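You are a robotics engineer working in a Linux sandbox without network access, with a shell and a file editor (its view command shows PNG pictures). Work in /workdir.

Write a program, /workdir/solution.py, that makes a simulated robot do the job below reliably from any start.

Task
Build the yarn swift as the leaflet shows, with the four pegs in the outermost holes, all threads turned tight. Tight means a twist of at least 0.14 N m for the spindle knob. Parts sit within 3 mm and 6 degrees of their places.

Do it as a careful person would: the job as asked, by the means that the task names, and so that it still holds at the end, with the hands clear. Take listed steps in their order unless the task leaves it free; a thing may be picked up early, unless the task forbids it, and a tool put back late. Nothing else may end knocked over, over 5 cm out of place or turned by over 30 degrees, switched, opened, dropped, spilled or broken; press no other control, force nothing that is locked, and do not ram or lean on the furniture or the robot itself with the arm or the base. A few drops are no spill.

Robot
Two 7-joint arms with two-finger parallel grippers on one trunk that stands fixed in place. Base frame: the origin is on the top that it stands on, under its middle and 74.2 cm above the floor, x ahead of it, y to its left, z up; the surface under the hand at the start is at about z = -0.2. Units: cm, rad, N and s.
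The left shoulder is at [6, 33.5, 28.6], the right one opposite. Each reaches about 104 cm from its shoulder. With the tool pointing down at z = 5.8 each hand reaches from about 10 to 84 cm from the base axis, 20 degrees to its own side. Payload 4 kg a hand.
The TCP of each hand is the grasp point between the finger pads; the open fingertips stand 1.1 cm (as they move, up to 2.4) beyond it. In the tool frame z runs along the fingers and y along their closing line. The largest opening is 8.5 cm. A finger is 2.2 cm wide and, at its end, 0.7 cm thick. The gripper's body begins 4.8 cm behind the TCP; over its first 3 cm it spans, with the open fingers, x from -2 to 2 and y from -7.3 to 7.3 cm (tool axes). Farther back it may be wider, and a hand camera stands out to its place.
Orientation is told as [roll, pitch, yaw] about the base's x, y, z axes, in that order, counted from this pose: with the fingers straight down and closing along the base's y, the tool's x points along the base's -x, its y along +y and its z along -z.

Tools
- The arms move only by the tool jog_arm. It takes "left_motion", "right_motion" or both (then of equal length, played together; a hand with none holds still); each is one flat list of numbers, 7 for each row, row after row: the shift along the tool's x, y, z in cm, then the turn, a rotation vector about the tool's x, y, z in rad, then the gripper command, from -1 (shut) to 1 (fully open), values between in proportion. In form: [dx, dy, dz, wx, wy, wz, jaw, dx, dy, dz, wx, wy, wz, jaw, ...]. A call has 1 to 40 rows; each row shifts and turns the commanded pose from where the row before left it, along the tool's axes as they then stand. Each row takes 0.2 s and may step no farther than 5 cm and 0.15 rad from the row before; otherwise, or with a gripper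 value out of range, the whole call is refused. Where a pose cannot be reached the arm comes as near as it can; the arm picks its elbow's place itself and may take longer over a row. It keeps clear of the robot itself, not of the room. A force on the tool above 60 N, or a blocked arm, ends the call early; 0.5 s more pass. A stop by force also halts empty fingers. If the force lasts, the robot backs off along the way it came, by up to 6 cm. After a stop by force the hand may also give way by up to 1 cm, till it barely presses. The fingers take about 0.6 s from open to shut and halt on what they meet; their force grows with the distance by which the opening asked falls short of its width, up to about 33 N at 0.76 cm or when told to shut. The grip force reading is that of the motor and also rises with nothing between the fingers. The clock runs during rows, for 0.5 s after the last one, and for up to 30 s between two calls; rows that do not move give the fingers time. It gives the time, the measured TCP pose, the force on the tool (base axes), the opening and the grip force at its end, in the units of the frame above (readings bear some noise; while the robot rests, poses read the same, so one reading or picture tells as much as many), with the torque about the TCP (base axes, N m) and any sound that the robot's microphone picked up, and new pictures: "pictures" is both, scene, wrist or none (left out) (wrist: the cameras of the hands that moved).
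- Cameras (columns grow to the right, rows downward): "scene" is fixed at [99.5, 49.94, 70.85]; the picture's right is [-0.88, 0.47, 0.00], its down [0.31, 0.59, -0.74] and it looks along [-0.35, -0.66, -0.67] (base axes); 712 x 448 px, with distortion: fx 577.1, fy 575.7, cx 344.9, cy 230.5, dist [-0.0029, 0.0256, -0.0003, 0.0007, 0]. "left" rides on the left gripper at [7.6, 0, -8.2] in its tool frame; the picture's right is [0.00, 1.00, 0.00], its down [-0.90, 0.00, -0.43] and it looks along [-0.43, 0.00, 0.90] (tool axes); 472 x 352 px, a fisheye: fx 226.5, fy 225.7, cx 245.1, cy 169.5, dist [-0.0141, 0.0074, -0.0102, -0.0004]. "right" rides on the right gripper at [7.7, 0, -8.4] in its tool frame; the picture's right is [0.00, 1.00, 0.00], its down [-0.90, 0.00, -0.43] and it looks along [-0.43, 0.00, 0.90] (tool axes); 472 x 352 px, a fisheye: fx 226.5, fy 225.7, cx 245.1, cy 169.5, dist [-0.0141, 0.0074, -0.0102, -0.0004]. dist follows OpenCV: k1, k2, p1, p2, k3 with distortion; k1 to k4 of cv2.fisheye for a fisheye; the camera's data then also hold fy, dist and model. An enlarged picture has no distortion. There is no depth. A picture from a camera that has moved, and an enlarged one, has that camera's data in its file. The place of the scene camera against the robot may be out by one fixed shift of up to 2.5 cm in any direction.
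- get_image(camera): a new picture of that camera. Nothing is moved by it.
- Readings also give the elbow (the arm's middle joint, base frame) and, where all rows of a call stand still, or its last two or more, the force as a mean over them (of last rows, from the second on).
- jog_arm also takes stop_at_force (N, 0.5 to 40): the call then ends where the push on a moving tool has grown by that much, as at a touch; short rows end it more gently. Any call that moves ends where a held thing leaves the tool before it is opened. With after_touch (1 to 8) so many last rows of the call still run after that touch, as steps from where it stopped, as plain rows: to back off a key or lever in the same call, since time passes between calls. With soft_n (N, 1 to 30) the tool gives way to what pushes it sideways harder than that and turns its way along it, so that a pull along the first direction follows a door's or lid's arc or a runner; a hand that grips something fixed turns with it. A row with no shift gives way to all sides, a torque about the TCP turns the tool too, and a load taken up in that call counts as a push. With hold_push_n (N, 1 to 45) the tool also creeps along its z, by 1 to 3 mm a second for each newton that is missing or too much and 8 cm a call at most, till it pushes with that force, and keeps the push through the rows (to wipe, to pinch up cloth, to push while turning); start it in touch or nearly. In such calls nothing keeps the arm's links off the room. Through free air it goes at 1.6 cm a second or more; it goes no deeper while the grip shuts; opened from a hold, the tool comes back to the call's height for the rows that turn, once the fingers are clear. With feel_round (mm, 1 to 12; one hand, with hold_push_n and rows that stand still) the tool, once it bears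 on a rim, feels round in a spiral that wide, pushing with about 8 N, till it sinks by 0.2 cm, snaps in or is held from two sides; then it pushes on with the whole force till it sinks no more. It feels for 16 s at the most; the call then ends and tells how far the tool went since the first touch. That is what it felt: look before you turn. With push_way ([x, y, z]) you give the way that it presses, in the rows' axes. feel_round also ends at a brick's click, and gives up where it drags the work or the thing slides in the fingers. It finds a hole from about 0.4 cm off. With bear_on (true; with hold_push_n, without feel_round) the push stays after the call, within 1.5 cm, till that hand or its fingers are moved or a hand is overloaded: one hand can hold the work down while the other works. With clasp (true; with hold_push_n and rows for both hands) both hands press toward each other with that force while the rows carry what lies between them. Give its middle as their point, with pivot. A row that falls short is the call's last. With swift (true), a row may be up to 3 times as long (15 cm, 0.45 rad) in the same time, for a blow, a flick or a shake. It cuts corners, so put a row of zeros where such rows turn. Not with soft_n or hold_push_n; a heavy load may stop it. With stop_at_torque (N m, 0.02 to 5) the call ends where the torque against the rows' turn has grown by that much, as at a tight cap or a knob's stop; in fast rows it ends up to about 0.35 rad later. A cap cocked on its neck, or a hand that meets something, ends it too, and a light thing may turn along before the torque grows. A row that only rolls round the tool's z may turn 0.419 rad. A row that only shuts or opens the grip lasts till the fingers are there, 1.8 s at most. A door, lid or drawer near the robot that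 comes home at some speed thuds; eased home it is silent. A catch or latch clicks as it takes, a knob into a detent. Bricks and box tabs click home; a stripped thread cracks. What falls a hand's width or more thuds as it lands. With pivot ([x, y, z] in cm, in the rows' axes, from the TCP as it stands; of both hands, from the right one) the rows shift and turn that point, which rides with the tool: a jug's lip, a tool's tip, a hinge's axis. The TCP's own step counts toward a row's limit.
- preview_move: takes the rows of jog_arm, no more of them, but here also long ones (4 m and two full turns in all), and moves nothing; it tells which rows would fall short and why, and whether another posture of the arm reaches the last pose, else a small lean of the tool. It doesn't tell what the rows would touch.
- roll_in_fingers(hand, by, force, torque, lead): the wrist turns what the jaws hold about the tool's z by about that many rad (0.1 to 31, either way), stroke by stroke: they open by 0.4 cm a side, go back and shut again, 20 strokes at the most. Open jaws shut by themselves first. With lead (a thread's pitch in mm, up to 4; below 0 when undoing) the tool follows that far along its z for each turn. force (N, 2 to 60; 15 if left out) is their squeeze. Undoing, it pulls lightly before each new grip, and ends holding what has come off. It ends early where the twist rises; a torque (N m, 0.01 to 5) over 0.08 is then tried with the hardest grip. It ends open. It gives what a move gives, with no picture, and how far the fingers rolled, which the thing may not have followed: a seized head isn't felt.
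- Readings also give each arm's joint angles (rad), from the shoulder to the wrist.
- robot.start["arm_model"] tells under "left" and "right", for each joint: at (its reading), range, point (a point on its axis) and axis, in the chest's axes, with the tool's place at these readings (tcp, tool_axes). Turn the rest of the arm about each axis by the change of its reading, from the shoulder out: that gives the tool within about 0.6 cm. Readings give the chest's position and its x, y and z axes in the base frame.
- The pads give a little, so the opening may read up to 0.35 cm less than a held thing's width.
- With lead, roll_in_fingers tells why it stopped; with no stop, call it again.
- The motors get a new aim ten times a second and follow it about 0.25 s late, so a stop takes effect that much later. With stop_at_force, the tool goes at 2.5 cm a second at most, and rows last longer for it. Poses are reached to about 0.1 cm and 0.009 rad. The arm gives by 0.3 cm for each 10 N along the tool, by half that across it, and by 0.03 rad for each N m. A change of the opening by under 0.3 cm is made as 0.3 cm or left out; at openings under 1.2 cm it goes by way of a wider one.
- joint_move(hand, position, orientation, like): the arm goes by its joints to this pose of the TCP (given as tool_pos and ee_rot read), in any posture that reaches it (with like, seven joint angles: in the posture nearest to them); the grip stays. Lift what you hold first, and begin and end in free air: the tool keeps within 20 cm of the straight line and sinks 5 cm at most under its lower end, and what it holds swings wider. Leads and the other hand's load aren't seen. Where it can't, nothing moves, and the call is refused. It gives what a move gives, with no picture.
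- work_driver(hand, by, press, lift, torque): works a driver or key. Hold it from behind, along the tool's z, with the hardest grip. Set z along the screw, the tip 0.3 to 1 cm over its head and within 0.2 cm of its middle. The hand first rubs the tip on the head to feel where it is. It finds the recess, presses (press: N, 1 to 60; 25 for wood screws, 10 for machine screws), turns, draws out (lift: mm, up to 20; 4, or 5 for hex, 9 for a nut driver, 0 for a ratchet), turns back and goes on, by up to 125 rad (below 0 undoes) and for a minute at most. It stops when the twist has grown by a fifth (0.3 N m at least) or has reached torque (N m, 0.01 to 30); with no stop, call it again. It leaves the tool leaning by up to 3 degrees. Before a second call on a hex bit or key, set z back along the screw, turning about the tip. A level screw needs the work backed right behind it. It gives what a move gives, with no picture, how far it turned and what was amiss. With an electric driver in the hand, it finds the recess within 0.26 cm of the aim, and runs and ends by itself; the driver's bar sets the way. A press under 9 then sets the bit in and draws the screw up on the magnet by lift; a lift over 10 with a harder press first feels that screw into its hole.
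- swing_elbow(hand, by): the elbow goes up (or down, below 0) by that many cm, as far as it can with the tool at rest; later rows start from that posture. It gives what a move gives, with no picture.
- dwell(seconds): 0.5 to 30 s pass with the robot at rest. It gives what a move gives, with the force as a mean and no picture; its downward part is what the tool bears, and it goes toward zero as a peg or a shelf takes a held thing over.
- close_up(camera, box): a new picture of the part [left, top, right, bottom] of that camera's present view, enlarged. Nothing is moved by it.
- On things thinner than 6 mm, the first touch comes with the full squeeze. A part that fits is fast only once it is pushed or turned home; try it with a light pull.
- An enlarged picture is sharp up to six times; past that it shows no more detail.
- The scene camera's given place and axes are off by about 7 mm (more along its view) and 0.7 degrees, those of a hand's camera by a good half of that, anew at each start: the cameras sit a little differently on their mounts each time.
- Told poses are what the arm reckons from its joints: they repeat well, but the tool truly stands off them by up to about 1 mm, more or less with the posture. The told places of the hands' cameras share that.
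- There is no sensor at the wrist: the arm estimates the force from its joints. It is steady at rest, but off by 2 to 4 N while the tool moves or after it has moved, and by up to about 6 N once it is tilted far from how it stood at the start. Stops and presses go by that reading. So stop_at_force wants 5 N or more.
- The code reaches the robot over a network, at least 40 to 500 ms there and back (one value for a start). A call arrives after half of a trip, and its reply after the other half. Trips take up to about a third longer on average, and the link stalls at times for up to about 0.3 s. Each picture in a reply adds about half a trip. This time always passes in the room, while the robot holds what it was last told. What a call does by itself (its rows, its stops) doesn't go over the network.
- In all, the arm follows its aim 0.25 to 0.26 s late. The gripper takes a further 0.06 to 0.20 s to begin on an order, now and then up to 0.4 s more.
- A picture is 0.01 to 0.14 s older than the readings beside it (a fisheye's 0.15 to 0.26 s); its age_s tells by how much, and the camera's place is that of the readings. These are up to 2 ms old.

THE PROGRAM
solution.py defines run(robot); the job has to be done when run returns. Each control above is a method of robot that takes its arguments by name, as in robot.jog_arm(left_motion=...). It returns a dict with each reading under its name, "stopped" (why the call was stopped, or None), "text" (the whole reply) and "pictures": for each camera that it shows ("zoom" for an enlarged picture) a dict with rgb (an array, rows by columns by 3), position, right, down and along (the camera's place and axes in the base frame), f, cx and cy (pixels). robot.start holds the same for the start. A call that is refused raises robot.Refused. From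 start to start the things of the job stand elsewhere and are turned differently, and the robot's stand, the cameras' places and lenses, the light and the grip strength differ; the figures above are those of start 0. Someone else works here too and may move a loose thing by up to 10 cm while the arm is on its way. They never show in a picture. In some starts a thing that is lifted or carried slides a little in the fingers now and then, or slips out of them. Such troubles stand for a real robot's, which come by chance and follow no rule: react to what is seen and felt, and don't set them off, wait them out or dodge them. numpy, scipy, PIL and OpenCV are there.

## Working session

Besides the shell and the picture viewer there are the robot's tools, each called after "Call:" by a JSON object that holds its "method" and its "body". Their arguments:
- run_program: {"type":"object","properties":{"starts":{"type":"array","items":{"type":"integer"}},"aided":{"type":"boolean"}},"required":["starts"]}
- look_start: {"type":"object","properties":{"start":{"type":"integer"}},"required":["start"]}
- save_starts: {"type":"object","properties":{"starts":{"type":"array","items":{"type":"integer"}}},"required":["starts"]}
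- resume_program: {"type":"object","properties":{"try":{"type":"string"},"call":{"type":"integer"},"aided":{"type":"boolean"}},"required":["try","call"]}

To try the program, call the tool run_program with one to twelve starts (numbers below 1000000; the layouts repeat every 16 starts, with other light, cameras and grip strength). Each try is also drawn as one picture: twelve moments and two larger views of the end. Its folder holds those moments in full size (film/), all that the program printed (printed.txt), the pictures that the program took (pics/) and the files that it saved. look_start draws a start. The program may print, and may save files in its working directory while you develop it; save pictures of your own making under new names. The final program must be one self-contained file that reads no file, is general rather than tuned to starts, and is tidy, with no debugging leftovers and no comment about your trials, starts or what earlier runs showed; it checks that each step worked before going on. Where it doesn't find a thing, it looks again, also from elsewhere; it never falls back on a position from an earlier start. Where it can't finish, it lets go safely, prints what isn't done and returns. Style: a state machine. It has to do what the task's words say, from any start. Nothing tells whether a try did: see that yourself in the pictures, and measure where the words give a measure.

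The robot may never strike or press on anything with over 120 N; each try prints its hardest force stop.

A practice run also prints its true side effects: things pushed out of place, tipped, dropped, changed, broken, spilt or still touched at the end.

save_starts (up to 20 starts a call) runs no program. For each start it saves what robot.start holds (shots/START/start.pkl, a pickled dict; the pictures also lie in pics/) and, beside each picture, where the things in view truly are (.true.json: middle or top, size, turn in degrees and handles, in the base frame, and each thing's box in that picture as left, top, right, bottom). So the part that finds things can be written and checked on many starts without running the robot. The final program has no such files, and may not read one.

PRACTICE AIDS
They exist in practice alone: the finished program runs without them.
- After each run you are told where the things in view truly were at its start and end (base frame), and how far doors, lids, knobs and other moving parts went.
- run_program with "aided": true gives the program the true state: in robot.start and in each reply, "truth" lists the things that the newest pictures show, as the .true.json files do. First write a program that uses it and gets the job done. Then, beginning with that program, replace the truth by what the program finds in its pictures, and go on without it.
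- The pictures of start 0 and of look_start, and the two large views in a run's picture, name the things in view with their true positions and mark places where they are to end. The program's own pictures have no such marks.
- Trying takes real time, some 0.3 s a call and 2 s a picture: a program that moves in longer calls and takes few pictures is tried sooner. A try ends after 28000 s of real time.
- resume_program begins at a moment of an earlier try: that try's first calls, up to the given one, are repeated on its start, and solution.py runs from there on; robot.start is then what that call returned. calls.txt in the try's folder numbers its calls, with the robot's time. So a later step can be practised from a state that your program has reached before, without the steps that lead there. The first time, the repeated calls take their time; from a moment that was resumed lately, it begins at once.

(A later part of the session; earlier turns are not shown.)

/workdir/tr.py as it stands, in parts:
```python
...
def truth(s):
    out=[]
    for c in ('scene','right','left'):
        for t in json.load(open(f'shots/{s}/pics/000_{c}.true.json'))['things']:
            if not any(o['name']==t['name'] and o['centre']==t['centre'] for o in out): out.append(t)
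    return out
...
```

```bash
cd /workdir; cat > solution.py <<'E'
import numpy as np
from PIL import Image
def run(robot):
    r=robot.jog_arm(right_motion=[0,0,-4,0,0,0,1]*4)
    print(r['text'])
    boxes=[[30,70,270,270],[40,110,130,180],[100,90,190,160],[155,75,245,145],[65,160,155,230],[120,135,210,205],[170,120,260,190],[100,190,190,260],[175,155,265,225],
      [320,175,420,255],[370,120,490,210],[300,245,390,305],[180,320,260,380],[190,250,290,320]]
    for i,b in enumerate(boxes):
        r=robot.close_up(camera='scene',box=b)
        p=r['pictures']['zoom']
        print(r['text'], {k:v for k,v in p.items() if k!='rgb'},p['rgb'].shape)
        Image.fromarray(p['rgb']).save(f'z{i}.png')
E
```

```text
(no output)
```

Call:
{"method": "run_program", "body": {"starts": [4], "aided": true}}

```text
start 4: the program ran to its end; ended at 7 s after 15 calls; force stops 0; side effects: none; picture: runs/002_start4/film.png
truly, at the start (base frame, cm): cross foot middle [68.9, -16.8, 1.6], turned 95.0 degrees; spacer bush middle [61.1, 1.6, 2.0], turned 68.0 degrees; dark swift arm middle [53.7, -12.8, 1.6], turned 95.0 degrees; pale swift arm middle [46.6, -13.4, 1.6], turned 95.0 degrees; nylon collar middle [69.7, 2.6, 1.1], turned 1.0 degrees; yarn peg middle [63.3, 42.9, 6.4], turned 95.0 degrees; yarn peg middle [56.7, 42.4, 6.4], turned 95.0 degrees; yarn peg middle [50.0, 41.8, 6.4], turned 95.0 degrees; yarn peg middle [43.3, 41.2, 6.4], turned 95.0 degrees; spindle knob middle [61.6, -24.9, 1.7], turned 113.0 degrees; swift base middle [55.2, 20.9, 5.0], turned 95.0 degrees; yarn swift leaflet middle [18.9, -5.5, 12.0], turned 94.0 degrees; yarn swift project board middle [56.4, 6.6, 1.1], turned 95.0 degrees; duster middle [34.0, 60.9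, 1.2], its own corners [[40.0, 59.3, 0.9], [38.7, 67.4, -0.3], [26.6, 53.6, -0.3], [32.4, 46.9, -0.1]], 32% lying open
truly, at the end (base frame, cm): cross foot middle [68.9, -16.8, 1.6], turned 95.0 degrees; spacer bush middle [61.1, 1.6, 2.0], turned 68.0 degrees; dark swift arm middle [53.7, -12.8, 1.6], turned 95.0 degrees; pale swift arm middle [46.6, -13.4, 1.6], turned 95.0 degrees; nylon collar middle [69.7, 2.6, 1.1], turned 1.0 degrees; yarn peg middle [63.3, 42.9, 6.4], turned 95.0 degrees; yarn peg middle [56.7, 42.4, 6.4], turned 95.0 degrees; yarn peg middle [50.0, 41.8, 6.4], turned 95.0 degrees; yarn peg middle [43.3, 41.2, 6.4], turned 95.0 degrees; spindle knob middle [61.6, -24.9, 1.7], turned 113.0 degrees; swift base middle [55.2, 20.9, 5.0], turned 95.0 degrees; yarn swift project board middle [56.4, 6.6, 1.1], turned 95.0 degrees; duster middle [34.0, 60.9, 1.2], its own corners [[40.0, 59.3, 0.9], [38.7, 67.4, -0.3], [26.6, 53.6, -0.3], [32.4, 46.9, -0.1]], 32% lying open; yarn swift leaflet middle [18.9, -5.5, 12.0], turned 94.0 degrees
own': array([ 0.384 , -0.4178, -0.8234]), 'along': array([-0.5573,  0.6062, -0.5675]), 'f': 3226.2, 'cx': 1507.8, 'cy': 612.6, 'age_s': 0.087} (449, 712, 3)
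6.40 times; it has an f, cx and cy of its own {'position': array([111.35, -49.17,  61.78]), 'right': array([0.7362, 0.6768, 0.    ]), 'down': array([ 0.384 , -0.4178, -0.8234]), 'along': array([-0.5573,  0.6062, -0.5675]), 'f': 3226.2, 'cx': 1187.8, 'cy': 708.9, 'age_s': 0.086} (449, 712, 3)
6.39 times; it has an f, cx and cy of its own {'position': array([111.35, -49.17,  61.78]), 'right': array([0.7362, 0.6768, 0.    ]), 'down': array([ 0.384 , -0.4178, -0.8234]), 'along': array([-0.5573,  0.6062, -0.5675]), 'f': 3222.4, 'cx': 1634.2, 'cy': 259.6, 'age_s': 0.084} (449, 712, 3)
6.39 times; it has an f, cx and cy of its own {'position': array([111.35, -49.17,  61.78]), 'right': array([0.7362, 0.6768, 0.    ]), 'down': array([ 0.384 , -0.4178, -0.8234]), 'along': array([-0.5573,  0.6062, -0.5675]), 'f': 3222.4, 'cx': 1154.7, 'cy': 483.8, 'age_s': 0.103} (449, 712, 3)
5.60 times; it has an f, cx and cy of its own {'position': array([111.35, -49.17,  61.78]), 'right': array([0.7362, 0.6768, 0.    ]), 'down': array([ 0.384 , -0.4178, -0.8234]), 'along': array([-0.5573,  0.6062, -0.5675]), 'f': 2823.3, 'cx': 215.3, 'cy': 311.3, 'age_s': 0.055} (449, 712, 3)
4.97 times; it has an f, cx and cy of its own {'position': array([111.35, -49.17,  61.78]), 'right': array([0.7362, 0.6768, 0.    ]), 'down': array([ 0.384 , -0.4178, -0.8234]), 'along': array([-0.5573,  0.6062, -0.5675]), 'f': 2507.6, 'cx': -67.2, 'cy': 551.0, 'age_s': 0.069} (449, 712, 3)
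7.47 times; it has an f, cx and cy of its own {'position': array([111.35, -49.17,  61.78]), 'right': array([0.7362, 0.6768, 0.    ]), 'down': array([ 0.384 , -0.4178, -0.8234]), 'along': array([-0.5573,  0.6062, -0.5675]), 'f': 3763.2, 'cx': 355.3, 'cy': -108.8, 'age_s': 0.041} (449, 712, 3)
7.47 times; it has an f, cx and cy of its own {'position': array([111.35, -49.17,  61.78]), 'right': array([0.7362, 0.6768, 0.    ]), 'down': array([ 0.384 , -0.4178, -0.8234]), 'along': array([-0.5573,  0.6062, -0.5675]), 'f': 3763.2, 'cx': 1289.1, 'cy': -670.2, 'age_s': 0.09} (449, 712, 3)
6.39 times; it has an f, cx and cy of its own {'position': array([111.35, -49.17,  61.78]), 'right': array([0.7362, 0.6768, 0.    ]), 'down': array([ 0.384 , -0.4178, -0.8234]), 'along': array([-0.5573,  0.6062, -0.5675]), 'f': 3222.4, 'cx': 1027.0, 'cy': -124.9, 'age_s': 0.052} (449, 712, 3)
```

```bash
cd /workdir; ls -R runs/002_start4 | head -80; head -c 3500 runs/002_start4/printed.txt; cat runs/002_start4/calls.txt; python3 -c "
from PIL import Image
M=Image.new('RGB',(712*2,449*2))
for i in range(4): M.paste(Image.open(f'runs/002_start4/z{i}.png'),(712*(i%2),449*(i//2)))
M.save('v/a.png')
for i in range(4): M.paste(Image.open(f'runs/002_start4/z{i+4}.png'),(712*(i%2),449*(i//2)))
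M.save('v/b.png')
M=Image.new('RGB',(712*2,449*3))
for i in range(6): M.paste(Image.open(f'runs/002_start4/z{i+8}.png'),(712*(i%2),449*(i//2)))
M.save('v/c.png')
"
```

```text
runs/002_start4:
calls.txt
film
film.png
pics
printed.txt
solution.py
z0.png
z1.png
z10.png
z11.png
z12.png
z13.png
z2.png
z3.png
z4.png
z5.png
z6.png
z7.png
z8.png
z9.png

runs/002_start4/film:
00_0s.png
01_0s.png
02_0s.png
03_5s.png
04_5s.png
05_5s.png
06_5s.png
07_5s.png
08_5s.png
09_7s.png
10_7s.png
11_7s.png

runs/002_start4/pics:
000_left.json
000_left.png
000_right.json
000_right.png
000_scene.json
000_scene.png
002_zoom.json
002_zoom.png
003_zoom.json
003_zoom.png
004_zoom.json
004_zoom.png
005_zoom.json
005_zoom.png
006_zoom.json
006_zoom.png
007_zoom.json
007_zoom.png
008_zoom.json
008_zoom.png
009_zoom.json
009_zoom.png
010_zoom.json
010_zoom.png
011_zoom.json
011_zoom.png
013_zoom.json
013_zoom.png
014_zoom.json
014_zoom.png
015_zoom.json
015_zoom.png
016_zoom.json
016_zoom.png
time_s: 1.4
left_tool_pos: [52.15, 34.75, 26.58]
left_ee_rot: [0.002, 0.0, -0.002]
left_force: [0.1, 0.0, 0.0]
left_moment: [0.0, 0.0, 0.01]
left_finger_gap: 8.53
left_grip_force: 0.0
left_joint angles: [-0.716, 0.71, -1.258, 1.464, 0.675, 1.452, 2.595]
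left_elbow: [25.68, 51.41, 60.89]
right_tool_pos: [37.18, -5.61, 47.47]
right_ee_rot: [0.002, -0.002, 0.0]
right_force: [-0.7, -0.7, 0.6]
right_moment: [0.13, -0.05, 0.15]
right_finger_gap: 8.53
right_grip_force: 0.0
right_joint angles: [0.548, 0.288, -0.272, 0.988, 0.08, 1.871, 2.358]
right_elbow: [16.41, -27.31, 69.01]
right joints allow a turn about the tool's z of: [5.76, -0.698]
chest position: [0.01, -0.0, 28.59]
chest axes: [[1.0, 0.0, 0.0], [0.0, 1.0, 0.0], [0.0, 0.0, 1.0]]
2.24 times; it has an f, cx and cy of its own {'position': array([111.35, -49.17,  61.78]), 'right': array([0.7362, 0.6768, 0.    ]), 'down': array([ 0.384 , -0.4178, -0.8234]), 'along': array([-0.5573,  0.6062, -0.5675]), 'f': 1129.1, 'cx': 792.0, 'cy': 360.2, 'age_s': 0.044} (449, 712, 3)
6.39 times; it has an f, cx and cy of its own {'position': array([111.35, -49.17,  61.78]), 'right': array([0.7362, 0.6768, 0.    ]), 'down': array([ 0.384 , -0.4178, -0.8234]), 'along': array([-0.5573,  0.6062, -0.5675]), 'f': 3222.4, 'cx': 2016.3, 'cy': 771.6, 'age_s': 0.043} (449, 712, 3)
6.39 times; it has an f, cx and cy of its own {'position': array([111.35, -49.17,  61.78]), 'right': array([0.7362, 0.6768, 0.    ]), 'down': array([ 0.384 , -0.4178, -0.8234]), 'along': array([-0.5573,  0.6062, -0.5675]), 'f': 3222.4, 'cx': 1633.9, 'cy': 900.0, 'age_s': 0.061} (449, 712, 3)
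6.40 times; it has an f, cx and cy of its own {'position': array([111.35, -49.17,  61.78]), 'right': array([0.7362, 0.6768, 0.    ]), 'down': array([ 0.384 , -0.4178, -0.8234]), 'along': array([-0.5573,  0.6062, -0.5675]), 'f': 3226.2, 'cx': 1283.6, 'cy': 997.5, 'age_s': 0.07} (449, 712, 3)
6.39 times; it has an f, cx and cy of its own {'position': array([111.35, -49.17,  61.78]), 'right': array([0.7362, 0.6768, 0.    ]), 'down': array([ 0.384 , -0.4178, -0.8234]), 'along': array([-0.5573,  0.6062, -0.5675]), 'f': 3222.4, 'cx': 1857.6, 'cy': 451.6, 'age_s': 0.078} (449, 712, 3)
6.40 times; it has an f, cx and cy of its own {'position': array([111.35, -49.17,  61.78]), 'right': array([0.7362, 0.6768, 0.    ]), 'down': array([ 0.384 , -0.4178, -0.8234]), 'along': array([-0.5573,  0.6062, -0.5675]), 'f': 3226.2, 'cx': 1507.8, 'cy': 612.6, 'age_s': 0.087} (449, 712, 3)
6.40 times; it has an f, cx and cy of its own {'position': array([111.35, -49.17,  61.78]), 'right': array([0.7362, 0.6768, 0.    ]), 'down': array([ 0.384 , -0.4178, -0.8234]), 'along': array([-0.5573,  0.6062, -0.5675]), 'f': 3226.2, 'cx': 1187.8, 'cy': 708.9, 'age_s': 0.086} (449, 712, 3)
6.39 times; it has an f, cx and cy of its own {'position': array([111.35, -49.17,  61.78]), 'right': array([0.7362, 0.6768, 0.    ]), 'down': array([ 0.384 , -0.4178, -0.8234]), 'along': array([-0.5573,  0.6062, -0.5675]), 'f': 3222.4, 'cx': 1634.2, 'cy': 259.6, 'age_s': 0.084} (449, 712, 3)
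6.39 times; it has an f, cx and cy of its own {'position': array([111.35, -49.17,  61.78]), 'right': array([0.7362, 0.6768, 0.    ]), 'down': array([ 0.384 , -0.4178, -0.8234]), 'along': array([-0.5573,  0.6062, -0.5675]), 'f': 3222.4, 'cx': 1154.7, 'cy': 483.8, 'age_s': 0.103} (449, 712, 3)
5.60 times; it has an f, cx and cy of its own {'position': array([111.35, -49.17,  61.78]), 'right': array([0.7362, 0.6768, 1 1.4 s jog_arm
2 1.6 s close_up
3 2.0 s close_up
4 2.4 s close_up
5 2.8 s close_up
6 3.2 s close_up
7 3.6 s close_up
8 4.0 s close_up
9 4.4 s close_up
10 4.8 s close_up
11 5.3 s close_up
12 5.8 s close_up
13 6.3 s close_up
14 6.7 s close_up
15 7.1 s close_up
```

View /workdir/v/a.png

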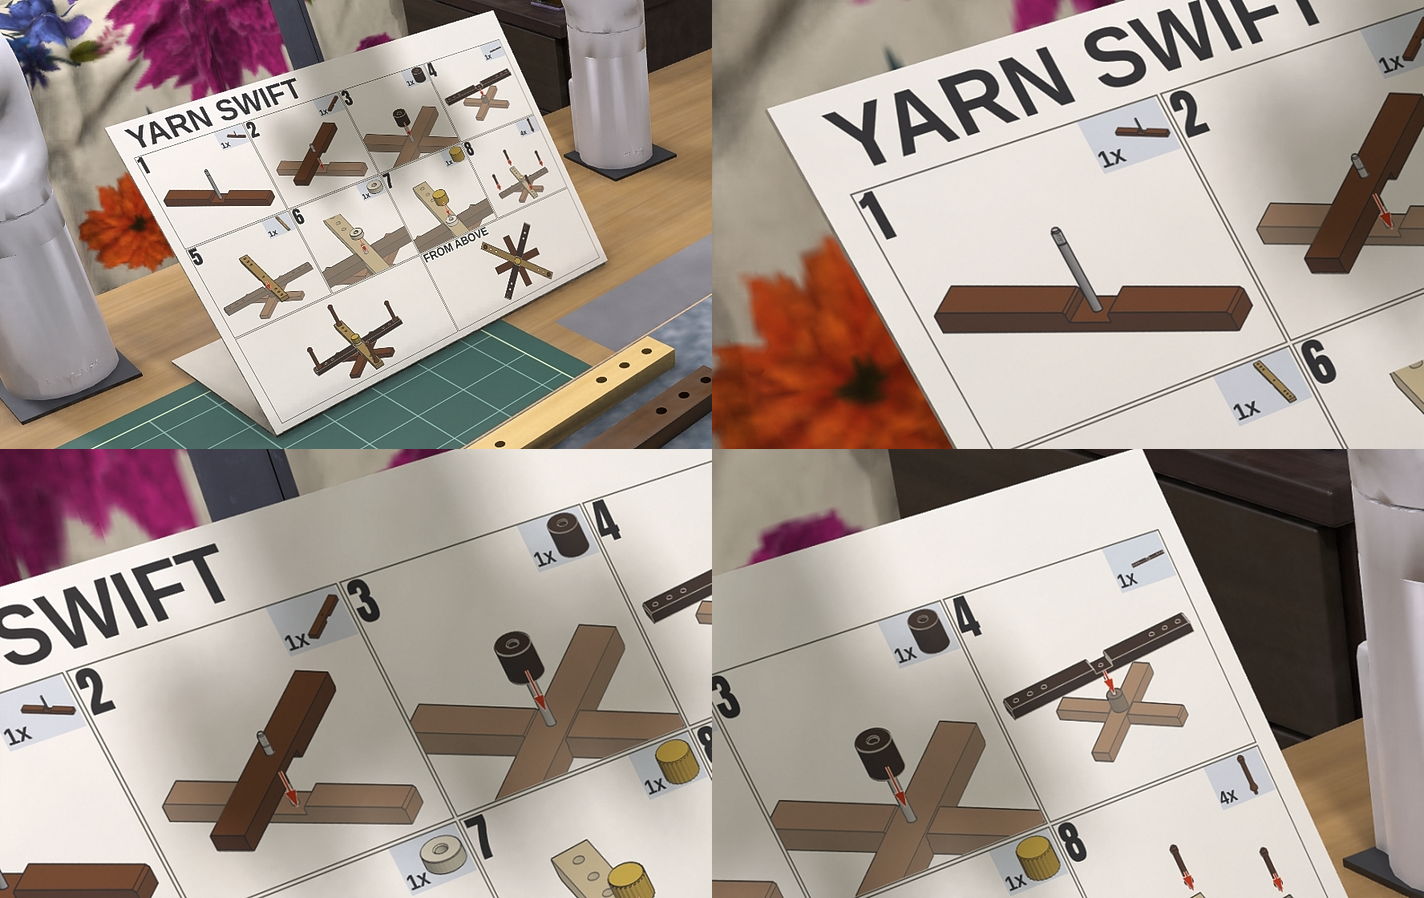

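View /workdir/v/b.png

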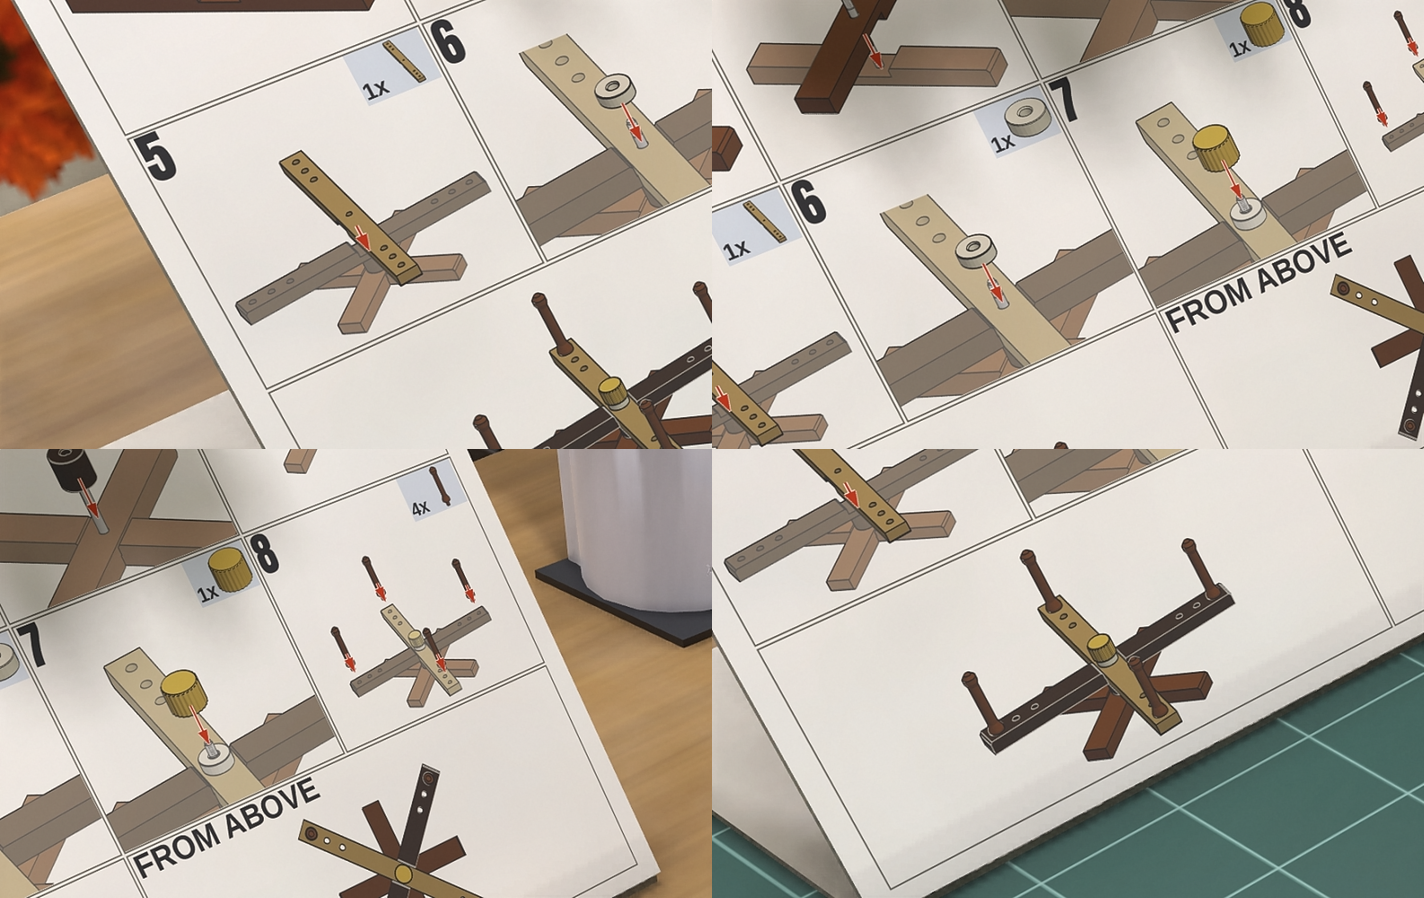

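View /workdir/v/c.png

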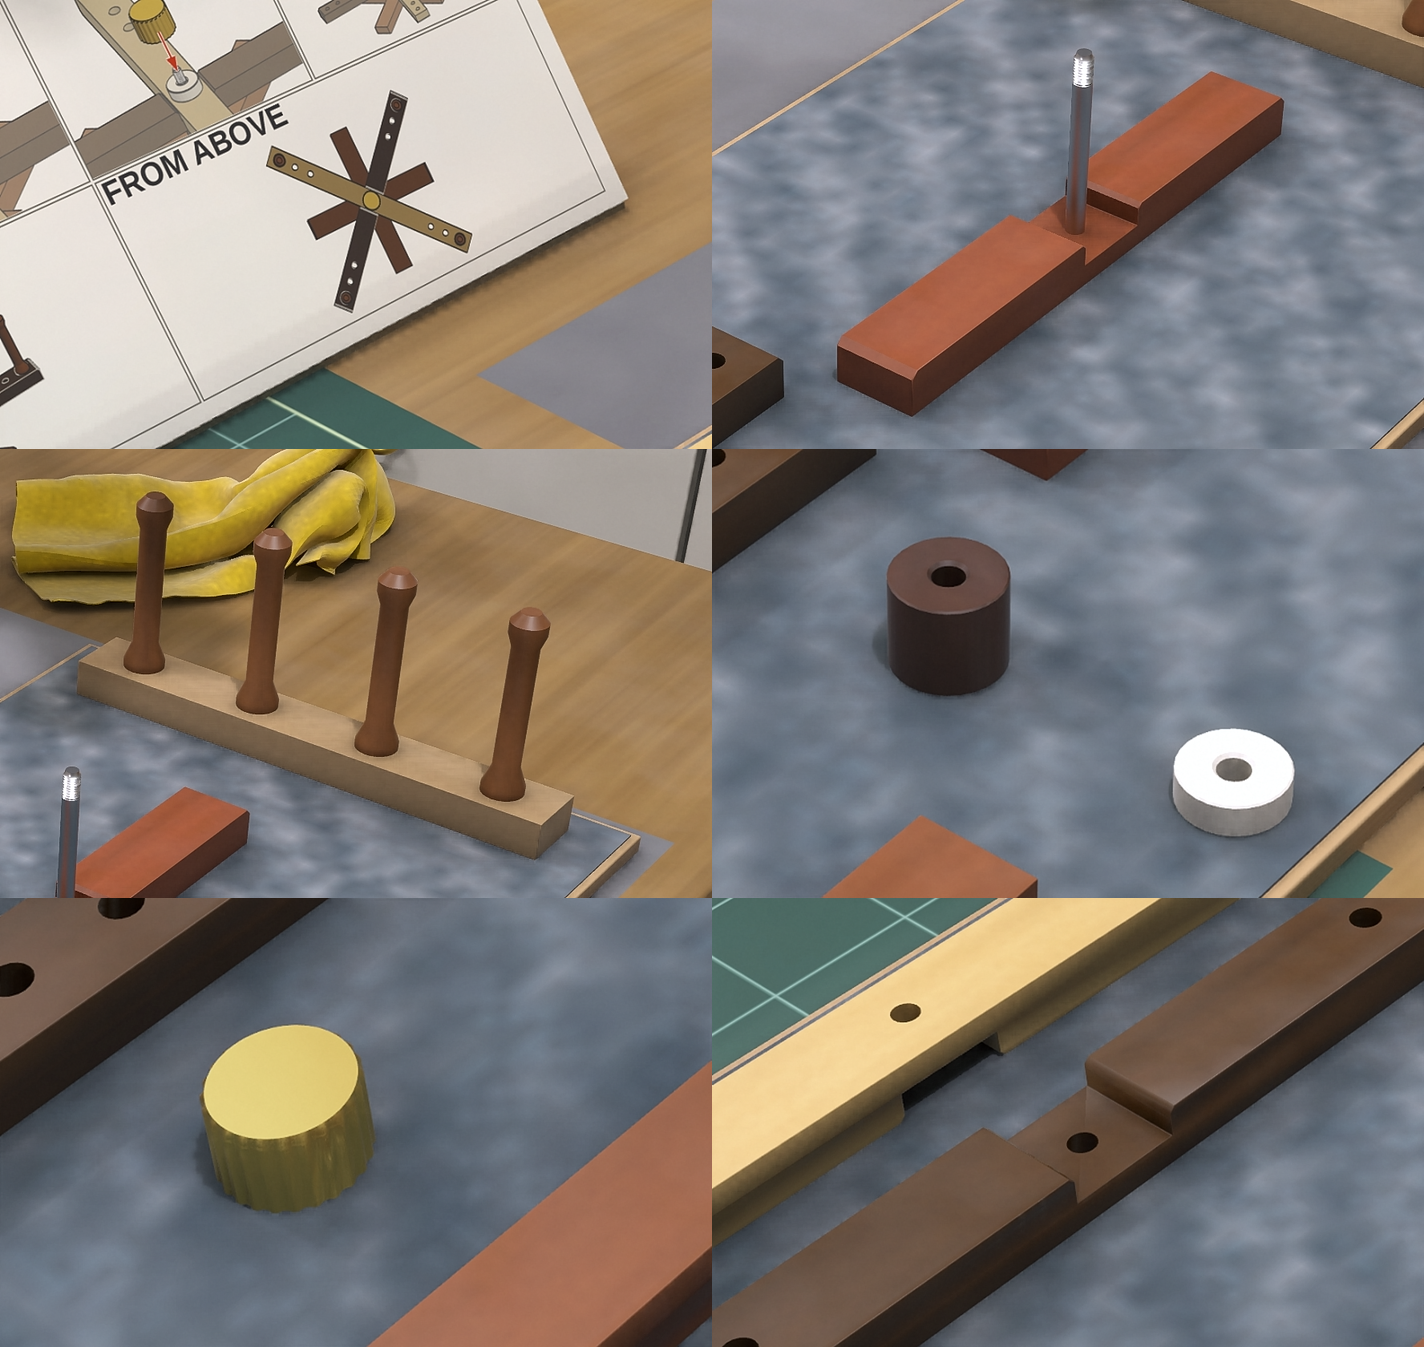

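```bash
cd /workdir; mkdir -p dev; cat > dev/lib0.py <<'E'
import numpy as np, pickle, time
from scipy.spatial.transform import Rotation as Rot
R0=np.diag([-1.,1,-1])
def rot(yaw=0,pitch=0,roll=0):
    return Rot.from_euler('xyz',[roll,pitch,yaw]).as_matrix()@R0
class Bot:
    def __init__(s,robot):
        s.r=robot; s.last=robot.start; s.jaw={'left':1,'right':1}; s.pics=[]
        for h in s.jaw:
            if s.last[h+'_finger_gap']<8 and s.last[h+'_grip_force']>8: s.jaw[h]=-1
        s.truth=robot.start.get('truth')
    def pose(s,h):
        return np.array(s.last[h+'_tool_pos']),Rot.from_euler('xyz',s.last[h+'_ee_rot']).as_matrix()@R0
    def show(s,h,tag=''):
        r=s.last
        extra=[l for l in r['text'].split('\n') if not l.startswith(('left','right','chest','time_s'))]
        print(tag,'t',r['time_s'],r[h+'_tool_pos'],r[h+'_ee_rot'],'F',r[h+'_force'],'M',r[h+'_moment'],'gap',r[h+'_finger_gap'],r[h+'_grip_force'],r['stopped'],extra)
    def rows(s,h,p,R,step=4,turn=.14,hold=0):
        p0,Ra=s.pose(h)
        if R is None:R=Ra
        if p is None:p=p0
        p=np.array(p,float)
        w=Rot.from_matrix(Ra.T@R).as_rotvec()
        n=int(max(1,np.ceil(np.linalg.norm(p-p0)/step),np.ceil(np.linalg.norm(w)/turn)))
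        n=min(n,40-hold)
        out=[];Rc=Ra
        for i in range(n):
            out+=list(Rc.T@(p-p0)/n)+list(w/n)+[s.jaw[h]]
            Rc=Rc@Rot.from_rotvec(w/n).as_matrix()
        out+=[0,0,0,0,0,0,s.jaw[h]]*hold
        return [float(x) for x in out]
    def go(s,h,p=None,R=None,gap=None,step=4,turn=.14,hold=0,tag='go',**kw):
        if gap is not None: s.jaw[h]=float(np.clip(gap/8.5*2-1,-1,1))
        s.last=s.r.jog_arm(**{h+'_motion':s.rows(h,p,R,step,turn,hold)},**kw)
        s.show(h,tag+' '+str(None if p is None else np.round(p,2)))
        return s.last
    def rel(s,h,d,**kw):
        return s.go(h,s.pose(h)[0]+np.array(d,float),**kw)
    def pic(s,cam,box=None,tag=''):
        r=s.r.get_image(camera=cam) if box is None else s.r.close_up(camera=cam,box=box)
        p=dict(r['pictures'][cam if box is None else 'zoom'])
        p['cam']=cam;p['tag']=tag;p['box']=box;p['truth']=r.get('truth')
        if cam!='scene':p['pose']=s.pose(cam)
        if r.get('truth'): s.truth=r['truth']
        s.pics.append(p);p['text']=r['text'];p['keys']=list(r.keys())
        return p
    def thing(s,n,i=0):
        t=s.truth['things'] if isinstance(s.truth,dict) else s.truth
        return [x for x in t if x['name']==n][i]
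    def save(s):
        pickle.dump(s.pics,open('pics.pkl','wb'))
E
cat > dev/e1.py <<'E'
def run(robot):
    b=Bot(robot); h='right'
    base=b.thing('swift base'); c=np.array(base['centre']); yaw=np.radians(base['yaw']); z0=base['foot_top_z'][0]
    b.rel('left',[-5,15,0])
    b.go(h,[58,-22,25],rot(0))
    b.go(h,[58,-22,25],rot(0))
    b.go(h,[58,-22,25],rot(0))
    for i in range(2):
        b.last=robot.jog_arm(right_motion=[0,0,0,0,0,0,1]); b.show(h,'zero')
    for i in range(3):
        b.last=robot.jog_arm(right_motion=[0.03,0,0,0,0,0,1]); b.show(h,'tiny')
    for box in (None,[0,0,472,352],[100,20,372,220],[300,50,420,140]):
        p=b.pic(h,box); print({k:v for k,v in p.items() if k not in('rgb','truth')},p['rgb'].shape)
    u=np.array([np.cos(yaw),np.sin(yaw),0])
    R=rot(yaw-np.pi)
    g=c-4*u
    b.go(h,[g[0],g[1],14],R)
    b.pic(h); b.pic(h,[200,100,290,170])
    b.go(h,[g[0],g[1],z0+2.7],R,gap=6,step=2,stop_at_force=10)
    b.pic(h)
    b.go(h,gap=0,hold=3)
    b.pic(h)
    b.rel(h,[0,0,0.6],step=.2,stop_at_force=8)
    b.last=robot.dwell(seconds=.5); b.show(h,'dwell')
    b.pic('scene',[300,150,500,300]); print(b.thing('swift base'))
    b.rel(h,[0,0,-0.6],step=.2,stop_at_force=8)
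    b.go(h,gap=6,hold=3)
    b.rel(h,[0,0,12])
    b.save()
E
cat dev/lib0.py dev/e1.py > solution.py
python3 -c "
import pickle
for s in range(16):
    d=pickle.load(open(f'shots/{s}/start.pkl','rb'))
    print(s,d['left_tool_pos'],d['left_ee_rot'],d['right_tool_pos'],d['right_ee_rot'],d['arm_model']['left']['point'][0],d['arm_model']['right']['point'][0],d['chest position'],d['pictures']['left']['f'],d['pictures']['scene']['position'],d['left_joint angles'][6],d['right_joint angles'][6])
"
```

```text
0 [43.53, 14.8, 29.31] [0.0, 0.0, 0.0] [49.92, -21.43, 25.06] [0.0, 0.002, 0.0] [6.0, 33.0, -12.83] [6.0, -33.0, -12.83] [0.0, 0.0, 28.58] 226.5 [99.5  49.94 70.85] 2.471 2.527
1 [41.63, 19.58, 33.14] [0.0, 0.0, -0.002] [44.05, -13.2, 34.81] [0.0, 0.0, -0.002] [6.0, 33.0, -12.83] [6.0, -33.0, -12.83] [0.0, -0.0, 28.57] 226.5 [ 84.21 -49.54  88.09] 2.649 2.498
2 [41.26, 35.41, 30.75] [0.0, -0.002, 0.0] [45.52, -6.68, 28.34] [0.0, -0.002, 0.0] [6.0, 33.0, -12.83] [6.0, -33.0, -12.83] [-0.01, 0.02, 28.58] 226.5 [ 85.69 -65.06  63.49] 2.677 2.445
3 [37.14, 27.22, 32.91] [0.0, -0.002, 0.0] [36.66, -8.21, 33.85] [0.0, 0.0, 0.003] [6.0, 33.0, -12.83] [6.0, -33.0, -12.83] [0.01, 0.01, 28.58] 226.5 [105.18  60.19  73.23] 2.079 2.402
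4 [52.15, 34.75, 26.58] [0.0, 0.0, -0.002] [37.21, -5.54, 31.42] [0.0, 0.0, 0.0] [6.0, 33.0, -12.83] [6.0, -33.0, -12.83] [0.01, -0.0, 28.59] 226.5 [111.35 -49.17  61.78] 2.595 2.354
5 [50.14, 43.9, 28.8] [0.002, -0.002, 0.0] [44.69, -10.86, 32.62] [0.002, -0.002, 0.0] [6.0, 33.0, -12.83] [6.0, -33.0, -12.83] [-0.01, 0.01, 28.56] 226.5 [ 70.88 -66.28  61.92] -2.557 2.473
6 [48.0, 25.35, 25.94] [0.002, 0.004, 0.0] [36.07, -10.92, 35.03] [0.0, -0.002, 0.0] [6.0, 33.0, -12.83] [6.0, -33.0, -12.83] [0.02, -0.02, 28.58] 226.5 [112.87 -46.37  79.17] 2.684 2.442
7 [43.44, 15.12, 28.3] [0.0, 0.0, -0.002] [48.33, -24.84, 29.62] [0.0, 0.0, 0.0] [6.0, 33.0, -12.83] [6.0, -33.0, -12.83] [0.02, 0.01, 28.59] 226.5 [116.82 -66.46  62.93] 2.529 2.478
8 [42.09, 18.49, 30.02] [0.0, 0.0, 0.0] [43.58, -14.67, 34.97] [0.0, -0.001, 0.0] [6.0, 33.0, -12.83] [6.0, -33.0, -12.83] [0.01, 0.02, 28.59] 226.5 [106.2   56.97  73.65] 2.506 2.492
9 [49.31, 22.79, 27.71] [0.0, 0.0, 0.0] [48.96, -23.51, 26.03] [0.0, 0.0, 0.002] [6.0, 33.0, -12.83] [6.0, -33.0, -12.83] [0.01, -0.0, 28.57] 226.5 [117.4  -30.81  75.16] 2.601 2.628
10 [48.41, 24.89, 32.66] [-0.002, -0.002, 0.005] [43.71, -14.19, 31.64] [0.0, 0.0, 0.0] [6.0, 33.0, -12.83] [6.0, -33.0, -12.83] [-0.01, 0.01, 28.57] 226.5 [111.16  51.58  67.94] 2.454 2.471
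11 [50.57, 31.19, 27.8] [0.0, 0.0, 0.0] [50.45, -20.22, 24.52] [0.0, 0.0, 0.0] [6.0, 33.0, -12.83] [6.0, -33.0, -12.83] [-0.0, -0.0, 28.58] 226.5 [98.9  94.31 84.77] 2.683 2.487
12 [44.49, 36.97, 28.28] [0.0, 0.0, -0.002] [37.61, -0.77, 32.57] [0.0, 0.0, 0.0] [6.0, 33.0, -12.83] [6.0, -33.0, -12.83] [0.01, 0.01, 28.59] 226.5 [ 87.57 -42.68  82.74] -2.861 2.36
13 [47.45, 33.83, 28.11] [0.0, 0.0, 0.0] [44.58, -11.11, 30.54] [0.0, 0.0, 0.0] [6.0, 33.0, -12.83] [6.0, -33.0, -12.83] [0.0, 0.01, 28.58] 226.5 [ 87.46 -54.51  84.45] 2.459 2.436
14 [44.96, 9.35, 29.13] [0.0, 0.0, 0.0] [45.69, -29.6, 27.85] [0.002, -0.002, -0.004] [6.0, 33.0, -12.83] [6.0, -33.0, -12.83] [0.02, -0.01, 28.57] 226.5 [115.2  -79.58 107.51] 2.398 2.313
15 [48.49, 41.14, 26.02] [0.003, 0.0, -0.005] [44.23, -12.41, 25.25] [0.0, 0.0, 0.002] [6.0, 33.0, -12.83] [6.0, -33.0, -12.83] [0.02, -0.0, 28.58] 226.5 [ 98.9  -44.28  81.74] -2.416 2.409
```

Call:
{"method": "run_program", "body": {"starts": [14], "aided": true}}

```text
start 14: the program ran to its end; ended at 37 s after 26 calls; force stops 0; side effects: none; picture: runs/003_start14/film.png
truly, at the start (base frame, cm): cross foot middle [68.0, -36.4, 1.6], turned 90.0 degrees; spacer bush middle [63.5, -27.3, 2.0], turned 80.0 degrees; dark swift arm middle [53.4, -31.1, 1.6], turned 90.0 degrees; pale swift arm middle [46.4, -31.1, 1.6], turned 90.0 degrees; nylon collar middle [61.3, -14.1, 1.2], turned -64.0 degrees; yarn peg middle [67.9, 22.7, 6.4], turned 90.0 degrees; yarn peg middle [61.3, 22.7, 6.4], turned 90.0 degrees; yarn peg middle [54.7, 22.8, 6.4], turned 90.0 degrees; yarn peg middle [48.1, 22.8, 6.4], turned 90.0 degrees; spindle knob middle [73.2, -27.7, 1.7], turned 34.0 degrees; yarn swift leaflet middle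 [27.7, -31.4, 13.6], turned 93.0 degrees; swift base middle [57.9, 1.8, 5.0], turned 90.0 degrees; yarn swift project board middle [57.8, -12.3, 1.2], turned 90.0 degrees; duster middle [40.5, 43.7, 1.3], its own corners [[46.2, 41.6, 1.0], [45.7, 49.8, -0.2], [32.4, 37.2, -0.2], [37.6, 30.0, 0.0]], 32% lying open
truly, at the end (base frame, cm): cross foot middle [68.0, -36.4, 1.6], turned 90.0 degrees; spacer bush middle [63.5, -27.3, 2.0], turned 80.0 degrees; dark swift arm middle [53.4, -31.1, 1.6], turned 90.0 degrees; pale swift arm middle [46.4, -31.1, 1.6], turned 90.0 degrees; nylon collar middle [61.3, -14.1, 1.2], turned -64.0 degrees; yarn peg middle [67.9, 22.7, 6.4], turned 90.0 degrees; yarn peg middle [61.3, 22.7, 6.4], turned 90.0 degrees; yarn peg middle [54.7, 22.8, 6.4], turned 90.0 degrees; yarn peg middle [48.1, 22.8, 6.4], turned 90.0 degrees; spindle knob middle [73.2, -27.7, 1.7], turned 34.0 degrees; swift base middle [57.9, 1.8, 5.0], turned 90.0 degrees; yarn swift project board middle [57.8, -12.3, 1.2], turned 90.0 degrees; duster middle [40.5, 43.7, 1.3], its own corners [[46.2, 41.6, 1.0], [45.7, 49.8, -0.2], [32.4, 37.2, -0.2], [37.6, 30.0, 0.0]], 32% lying open; yarn swift leaflet middle [27.7, -31.4, 13.6], turned 93.0 degrees
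.38]), 'right': array([0.0041, 1.    , 0.0011]), 'down': array([ 0.9015, -0.0042,  0.4328]), 'along': array([ 4.328e-01, -6.000e-04, -9.015e-01]), 'f': 274.8, 'cx': 258.3, 'cy': 332.6, 'age_s': 0.237, 'cam': 'right', 'tag': '', 'box': [100, 20, 372, 220], 'pose': (array([ 57.94, -22.01,  24.96]), array([[-9.99984000e-01,  3.99598738e-03,  4.00395532e-03],
       [ 3.99995733e-03,  9.99991516e-01,  9.83991927e-04],
       [-3.99998933e-03,  9.99991833e-04, -9.99991500e-01]])), 'text': '1.21 times; it has an f, cx and cy of its own', 'keys': ['stopped', 'text', '1.21 times; it has an f, cx and cy of its own', 'truth', 'pictures']} (472, 472, 3)
{'position': array([ 50.17, -21.92,  33.37]), 'right': array([0.0041, 1.    , 0.0012]), 'down': array([ 0.9015, -0.0042,  0.4327]), 'along': array([ 4.327e-01, -6.000e-04, -9.016e-01]), 'f': 522.2, 'cx': -130.3, 'cy': 477.3, 'age_s': 0.232, 'cam': 'right', 'tag': '', 'box': [300, 50, 420, 140], 'pose': (array([ 57.94, -22.01,  24.96]), array([[-9.99984000e-01,  3.99598738e-03,  4.00395532e-03],
       [ 3.99995733e-03,  9.99991516e-01,  9.83991927e-04],
       [-3.99998933e-03,  9.99991833e-04, -9.99991500e-01]])), 'text': '2.31 times; it has an f, cx and cy of its own', 'keys': ['stopped', 'text', '2.31 times; it has an f, cx and cy of its own', 'truth', 'pictures']} (472, 472, 3)
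go [57.9 -2.2 14. ] t 18.1 [57.75, -2.15, 14.03] [0.0, 0.004, -1.569] F [-0.9, 1.0, 0.6] M [-0.13, -0.2, 0.09] gap 8.53 0.0 None []
go [57.9 -2.2  3.4] t 24.3 [57.94, -2.23, 3.41] [-0.002, 0.002, -1.567] F [-1.9, -1.0, 1.4] M [0.06, -0.24, 0.18] gap 5.98 0.0 None []
go None t 26.9 [57.94, -2.25, 3.46] [0.0, -0.002, -1.568] F [0.5, 0.0, 0.6] M [-0.19, 0.12, 0.1] gap 3.4 34.9 None []
go [57.94 -2.25  4.06] t 28.9 [57.95, -2.23, 3.96] [0.0, -0.004, -1.568] F [0.5, 0.3, -1.0] M [-0.2, 0.11, -0.15] gap 3.4 34.9 None []
dwell t 30.3 [57.94, -2.24, 3.99] [0.0, -0.004, -1.568] F [0.8, 0.1, -1.1] M [-0.14, 0.19, -0.14] gap 3.4 34.1 None []
{'name': 'swift base', 'centre': [57.9, 1.8, 5.6], 'size': [24.5, 3.4, 8.7], 'yaw': 90.0, 'tilt': 0, 'foot_top_z': [1.2, 9.9]}
go [57.94 -2.24  3.39] t 32.5 [57.95, -2.24, 3.47] [0.0, -0.004, -1.569] F [-0.8, -0.4, 1.2] M [0.04, -0.12, 0.0] gap 3.4 34.7 None []
go None t 34.4 [57.95, -2.24, 3.46] [0.0, -0.004, -1.569] F [-0.7, -0.5, 1.6] M [0.09, -0.08, 0.02] gap 6.05 0.0 None []
go [57.95 -2.24 15.46] t 36.6 [57.89, -2.2, 15.27] [0.0, -0.003, -1.567] F [-0.9, 1.0, 0.8] M [-0.05, -0.13, 0.04] gap 5.98 0.1 None []
```

```bash
cd /workdir; head -c 4500 runs/003_start14/printed.txt; cat runs/003_start14/calls.txt; cat > mont.py <<'E'
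import sys,pickle,numpy as np
from PIL import Image,ImageDraw
def mont(ims,out,cols=3,labels=None):
    w=max(i.shape[1] for i in ims);h=max(i.shape[0] for i in ims)
    rows=(len(ims)+cols-1)//cols
    M=Image.new('RGB',(w*min(cols,len(ims)),h*rows))
    d=ImageDraw.Draw(M)
    for k,i in enumerate(ims):
        M.paste(Image.fromarray(i),(w*(k%cols),h*(k//cols)))
        d.text((w*(k%cols)+3,h*(k//cols)+3),str(labels[k] if labels else k),fill=(255,255,0))
    M.save(out)
if __name__=='__main__':
    P=pickle.load(open(sys.argv[1]+'/pics.pkl','rb'))
    idx=[int(a) for a in sys.argv[3:]] or range(len(P))
    mont([P[i]['rgb'] for i in idx],'v/a.png',int(sys.argv[2]),[f"{i} {P[i]['tag']}" for i in idx])
E
python3 mont.py runs/003_start14 3 0 1 2 3 4 5 6 7
```

```text
go [39.96 24.35 29.13] t 1.7 [39.99, 24.35, 29.18] [-0.002, 0.0, 0.0] F [0.4, 0.1, -1.6] M [0.01, -0.07, -0.13] gap 8.53 0.1 None []
go [ 58 -22  25] t 4.0 [57.91, -22.07, 25.08] [0.002, -0.003, -0.004] F [1.2, 0.8, 1.3] M [-0.27, 0.05, 0.03] gap 8.53 0.1 None []
go [ 58 -22  25] t 5.9 [58.06, -21.97, 25.0] [-0.005, 0.005, 0.005] F [-0.4, 0.1, 0.3] M [-0.13, -0.06, 0.02] gap 8.53 0.0 None []
go [ 58 -22  25] t 7.0 [58.04, -21.94, 24.97] [0.001, -0.004, -0.004] F [-1.7, -1.2, 0.0] M [0.29, -0.23, 0.06] gap 8.53 0.0 None []
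zero t 8.1 [58.03, -21.93, 24.97] [0.001, -0.004, -0.004] F [-1.9, -1.0, -0.2] M [0.27, -0.26, 0.06] gap 8.53 0.0 None []
zero t 9.2 [58.03, -21.93, 24.96] [0.001, -0.004, -0.004] F [-2.0, -0.7, -0.3] M [0.23, -0.28, 0.05] gap 8.53 0.1 None []
tiny t 10.3 [58.03, -21.93, 24.97] [0.001, -0.004, -0.004] F [-1.9, -0.7, 0.0] M [0.23, -0.26, 0.05] gap 8.53 0.0 None []
tiny t 11.3 [58.03, -21.93, 24.97] [0.001, -0.004, -0.004] F [-1.8, -0.9, 0.0] M [0.26, -0.25, 0.05] gap 8.53 0.2 None []
tiny t 12.4 [57.94, -22.01, 24.96] [0.001, -0.004, -0.004] F [-2.4, -0.7, -0.3] M [0.22, -0.34, 0.07] gap 8.53 0.0 None []
{'position': array([ 50.23, -22.  ,  33.39]), 'right': array([0.0039, 1.    , 0.0014]), 'down': array([ 0.9017, -0.0041,  0.4324]), 'along': array([ 4.324e-01, -4.000e-04, -9.017e-01]), 'f': 226.5, 'cx': 245.1, 'cy': 169.5, 'fy': 225.7, 'dist': array([-0.0141,  0.0074, -0.0102, -0.0004]), 'model': 'fisheye', 'age_s': 0.228, 'cam': 'right', 'tag': '', 'box': None, 'pose': (array([ 57.94, -22.01,  24.96]), array([[-9.99984000e-01,  3.99598738e-03,  4.00395532e-03],
       [ 3.99995733e-03,  9.99991516e-01,  9.83991927e-04],
       [-3.99998933e-03,  9.99991833e-04, -9.99991500e-01]])), 'text': 'taken', 'keys': ['stopped', 'text', 'taken', 'truth', 'pictures']} (352, 472, 3)
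{'position': array([ 50.17, -21.91,  33.36]), 'right': array([0.0039, 1.    , 0.0013]), 'down': array([ 0.9016, -0.0041,  0.4325]), 'along': array([ 4.325e-01, -4.000e-04, -9.016e-01]), 'f': 110.0, 'cx': 235.8, 'cy': 235.8, 'age_s': 0.213, 'cam': 'right', 'tag': '', 'box': [0, 0, 472, 352], 'pose': (array([ 57.94, -22.01,  24.96]), array([[-9.99984000e-01,  3.99598738e-03,  4.00395532e-03],
       [ 3.99995733e-03,  9.99991516e-01,  9.83991927e-04],
       [-3.99998933e-03,  9.99991833e-04, -9.99991500e-01]])), 'text': '0.49 times; it has an f, cx and cy of its own', 'keys': ['stopped', 'text', '0.49 times; it has an f, cx and cy of its own', 'truth', 'pictures']} (472, 472, 3)
{'position': array([ 50.17, -21.92,  33.38]), 'right': array([0.0041, 1.    , 0.0011]), 'down': array([ 0.9015, -0.0042,  0.4328]), 'along': array([ 4.328e-01, -6.000e-04, -9.015e-01]), 'f': 274.8, 'cx': 258.3, 'cy': 332.6, 'age_s': 0.237, 'cam': 'right', 'tag': '', 'box': [100, 20, 372, 220], 'pose': (array([ 57.94, -22.01,  24.96]), array([[-9.99984000e-01,  3.99598738e-03,  4.00395532e-03],
       [ 3.99995733e-03,  9.99991516e-01,  9.83991927e-04],
       [-3.99998933e-03,  9.99991833e-04, -9.99991500e-01]])), 'text': '1.21 times; it has an f, cx and cy of its own', 'keys': ['stopped', 'text', '1.21 times; it has an f, cx and cy of its own', 'truth', 'pictures']} (472, 472, 3)
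{'position': array([ 50.17, -21.92,  33.37]), 'right': array([0.0041, 1.    , 0.0012]), 'down': array([ 0.9015, -0.0042,  0.4327]), 'along': array([ 4.327e-01, -6.000e-04, -9.016e-01]), 'f': 522.2, 'cx': -130.3, 'cy': 477.3, 'age_s': 0.232, 'cam': 'right', 'tag': '', 'box': [300, 50, 420, 140], 'pose': (array([ 57.94, -22.01,  24.96]), array([[-9.99984000e-01,  3.99598738e-03,  4.00395532e-03],
       [ 3.99995733e-03,  9.99991516e-01,  9.83991927e-04],
       [-3.99998933e-03,  9.99991833e-04, -9.99991500e-01]])), 'text': '2.31 times; it has an f, cx and cy of its own', 'keys': ['stopped', 'text', '2.31 times; it has an f, cx and cy of its own', 'truth', 'pictures']} (472, 472, 3)
go [57.9 -2.2 14. ] t 18.1 [57.75, -2.15, 14.03] [0.0, 0.004, -1.569] F [-0.9, 1.0, 0.6] M [-0.13, -0.2, 0.09] gap 8.53 0.0 None []
go [57.9 -2.2  3.4] t 24.3 [57.94, -2.23, 3.41] [-0.002, 0.002, -1.567] F [-1.9, -1.0, 1.4] M [0.06, -0.24, 0.18] gap 5.98 0.0 None []
go None t 26.9 [57.94, -2.25, 3.46] [0.0, -0.002, -1.568] F [0.5, 0.0, 0.6] M [-0.19, 0.12, 0.1] gap 3.4 34.9 None []
go [57.94 -2.25  4.06] t 28.9 [57.95, -2.23, 3.96] [0.0, -0.004, -1.568] F [0.5, 0.3, -1.0] M [-0.2, 0.11, -0.15] gap 3.4 34.9 None []
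dwell t 30.3 [57.94, -2.24, 3.99] [0.0, -0.004, -1.568] F [0.8, 0.1, -1.1] M [-0.14, 0.19, -1 1.7 s jog_arm
2 4.0 s jog_arm
3 5.9 s jog_arm
4 7.0 s jog_arm
5 8.1 s jog_arm
6 9.2 s jog_arm
7 10.3 s jog_arm
8 11.3 s jog_arm
9 12.4 s jog_arm
10 12.8 s get_image
11 13.3 s close_up
12 13.9 s close_up
13 14.4 s close_up
14 18.1 s jog_arm
15 18.4 s get_image
16 19.0 s close_up
17 24.3 s jog_arm
18 24.7 s get_image
19 26.9 s jog_arm
20 27.3 s get_image
21 28.9 s jog_arm
22 30.3 s dwell
23 30.6 s close_up
24 32.5 s jog_arm
25 34.4 s jog_arm
26 36.6 s jog_arm
```

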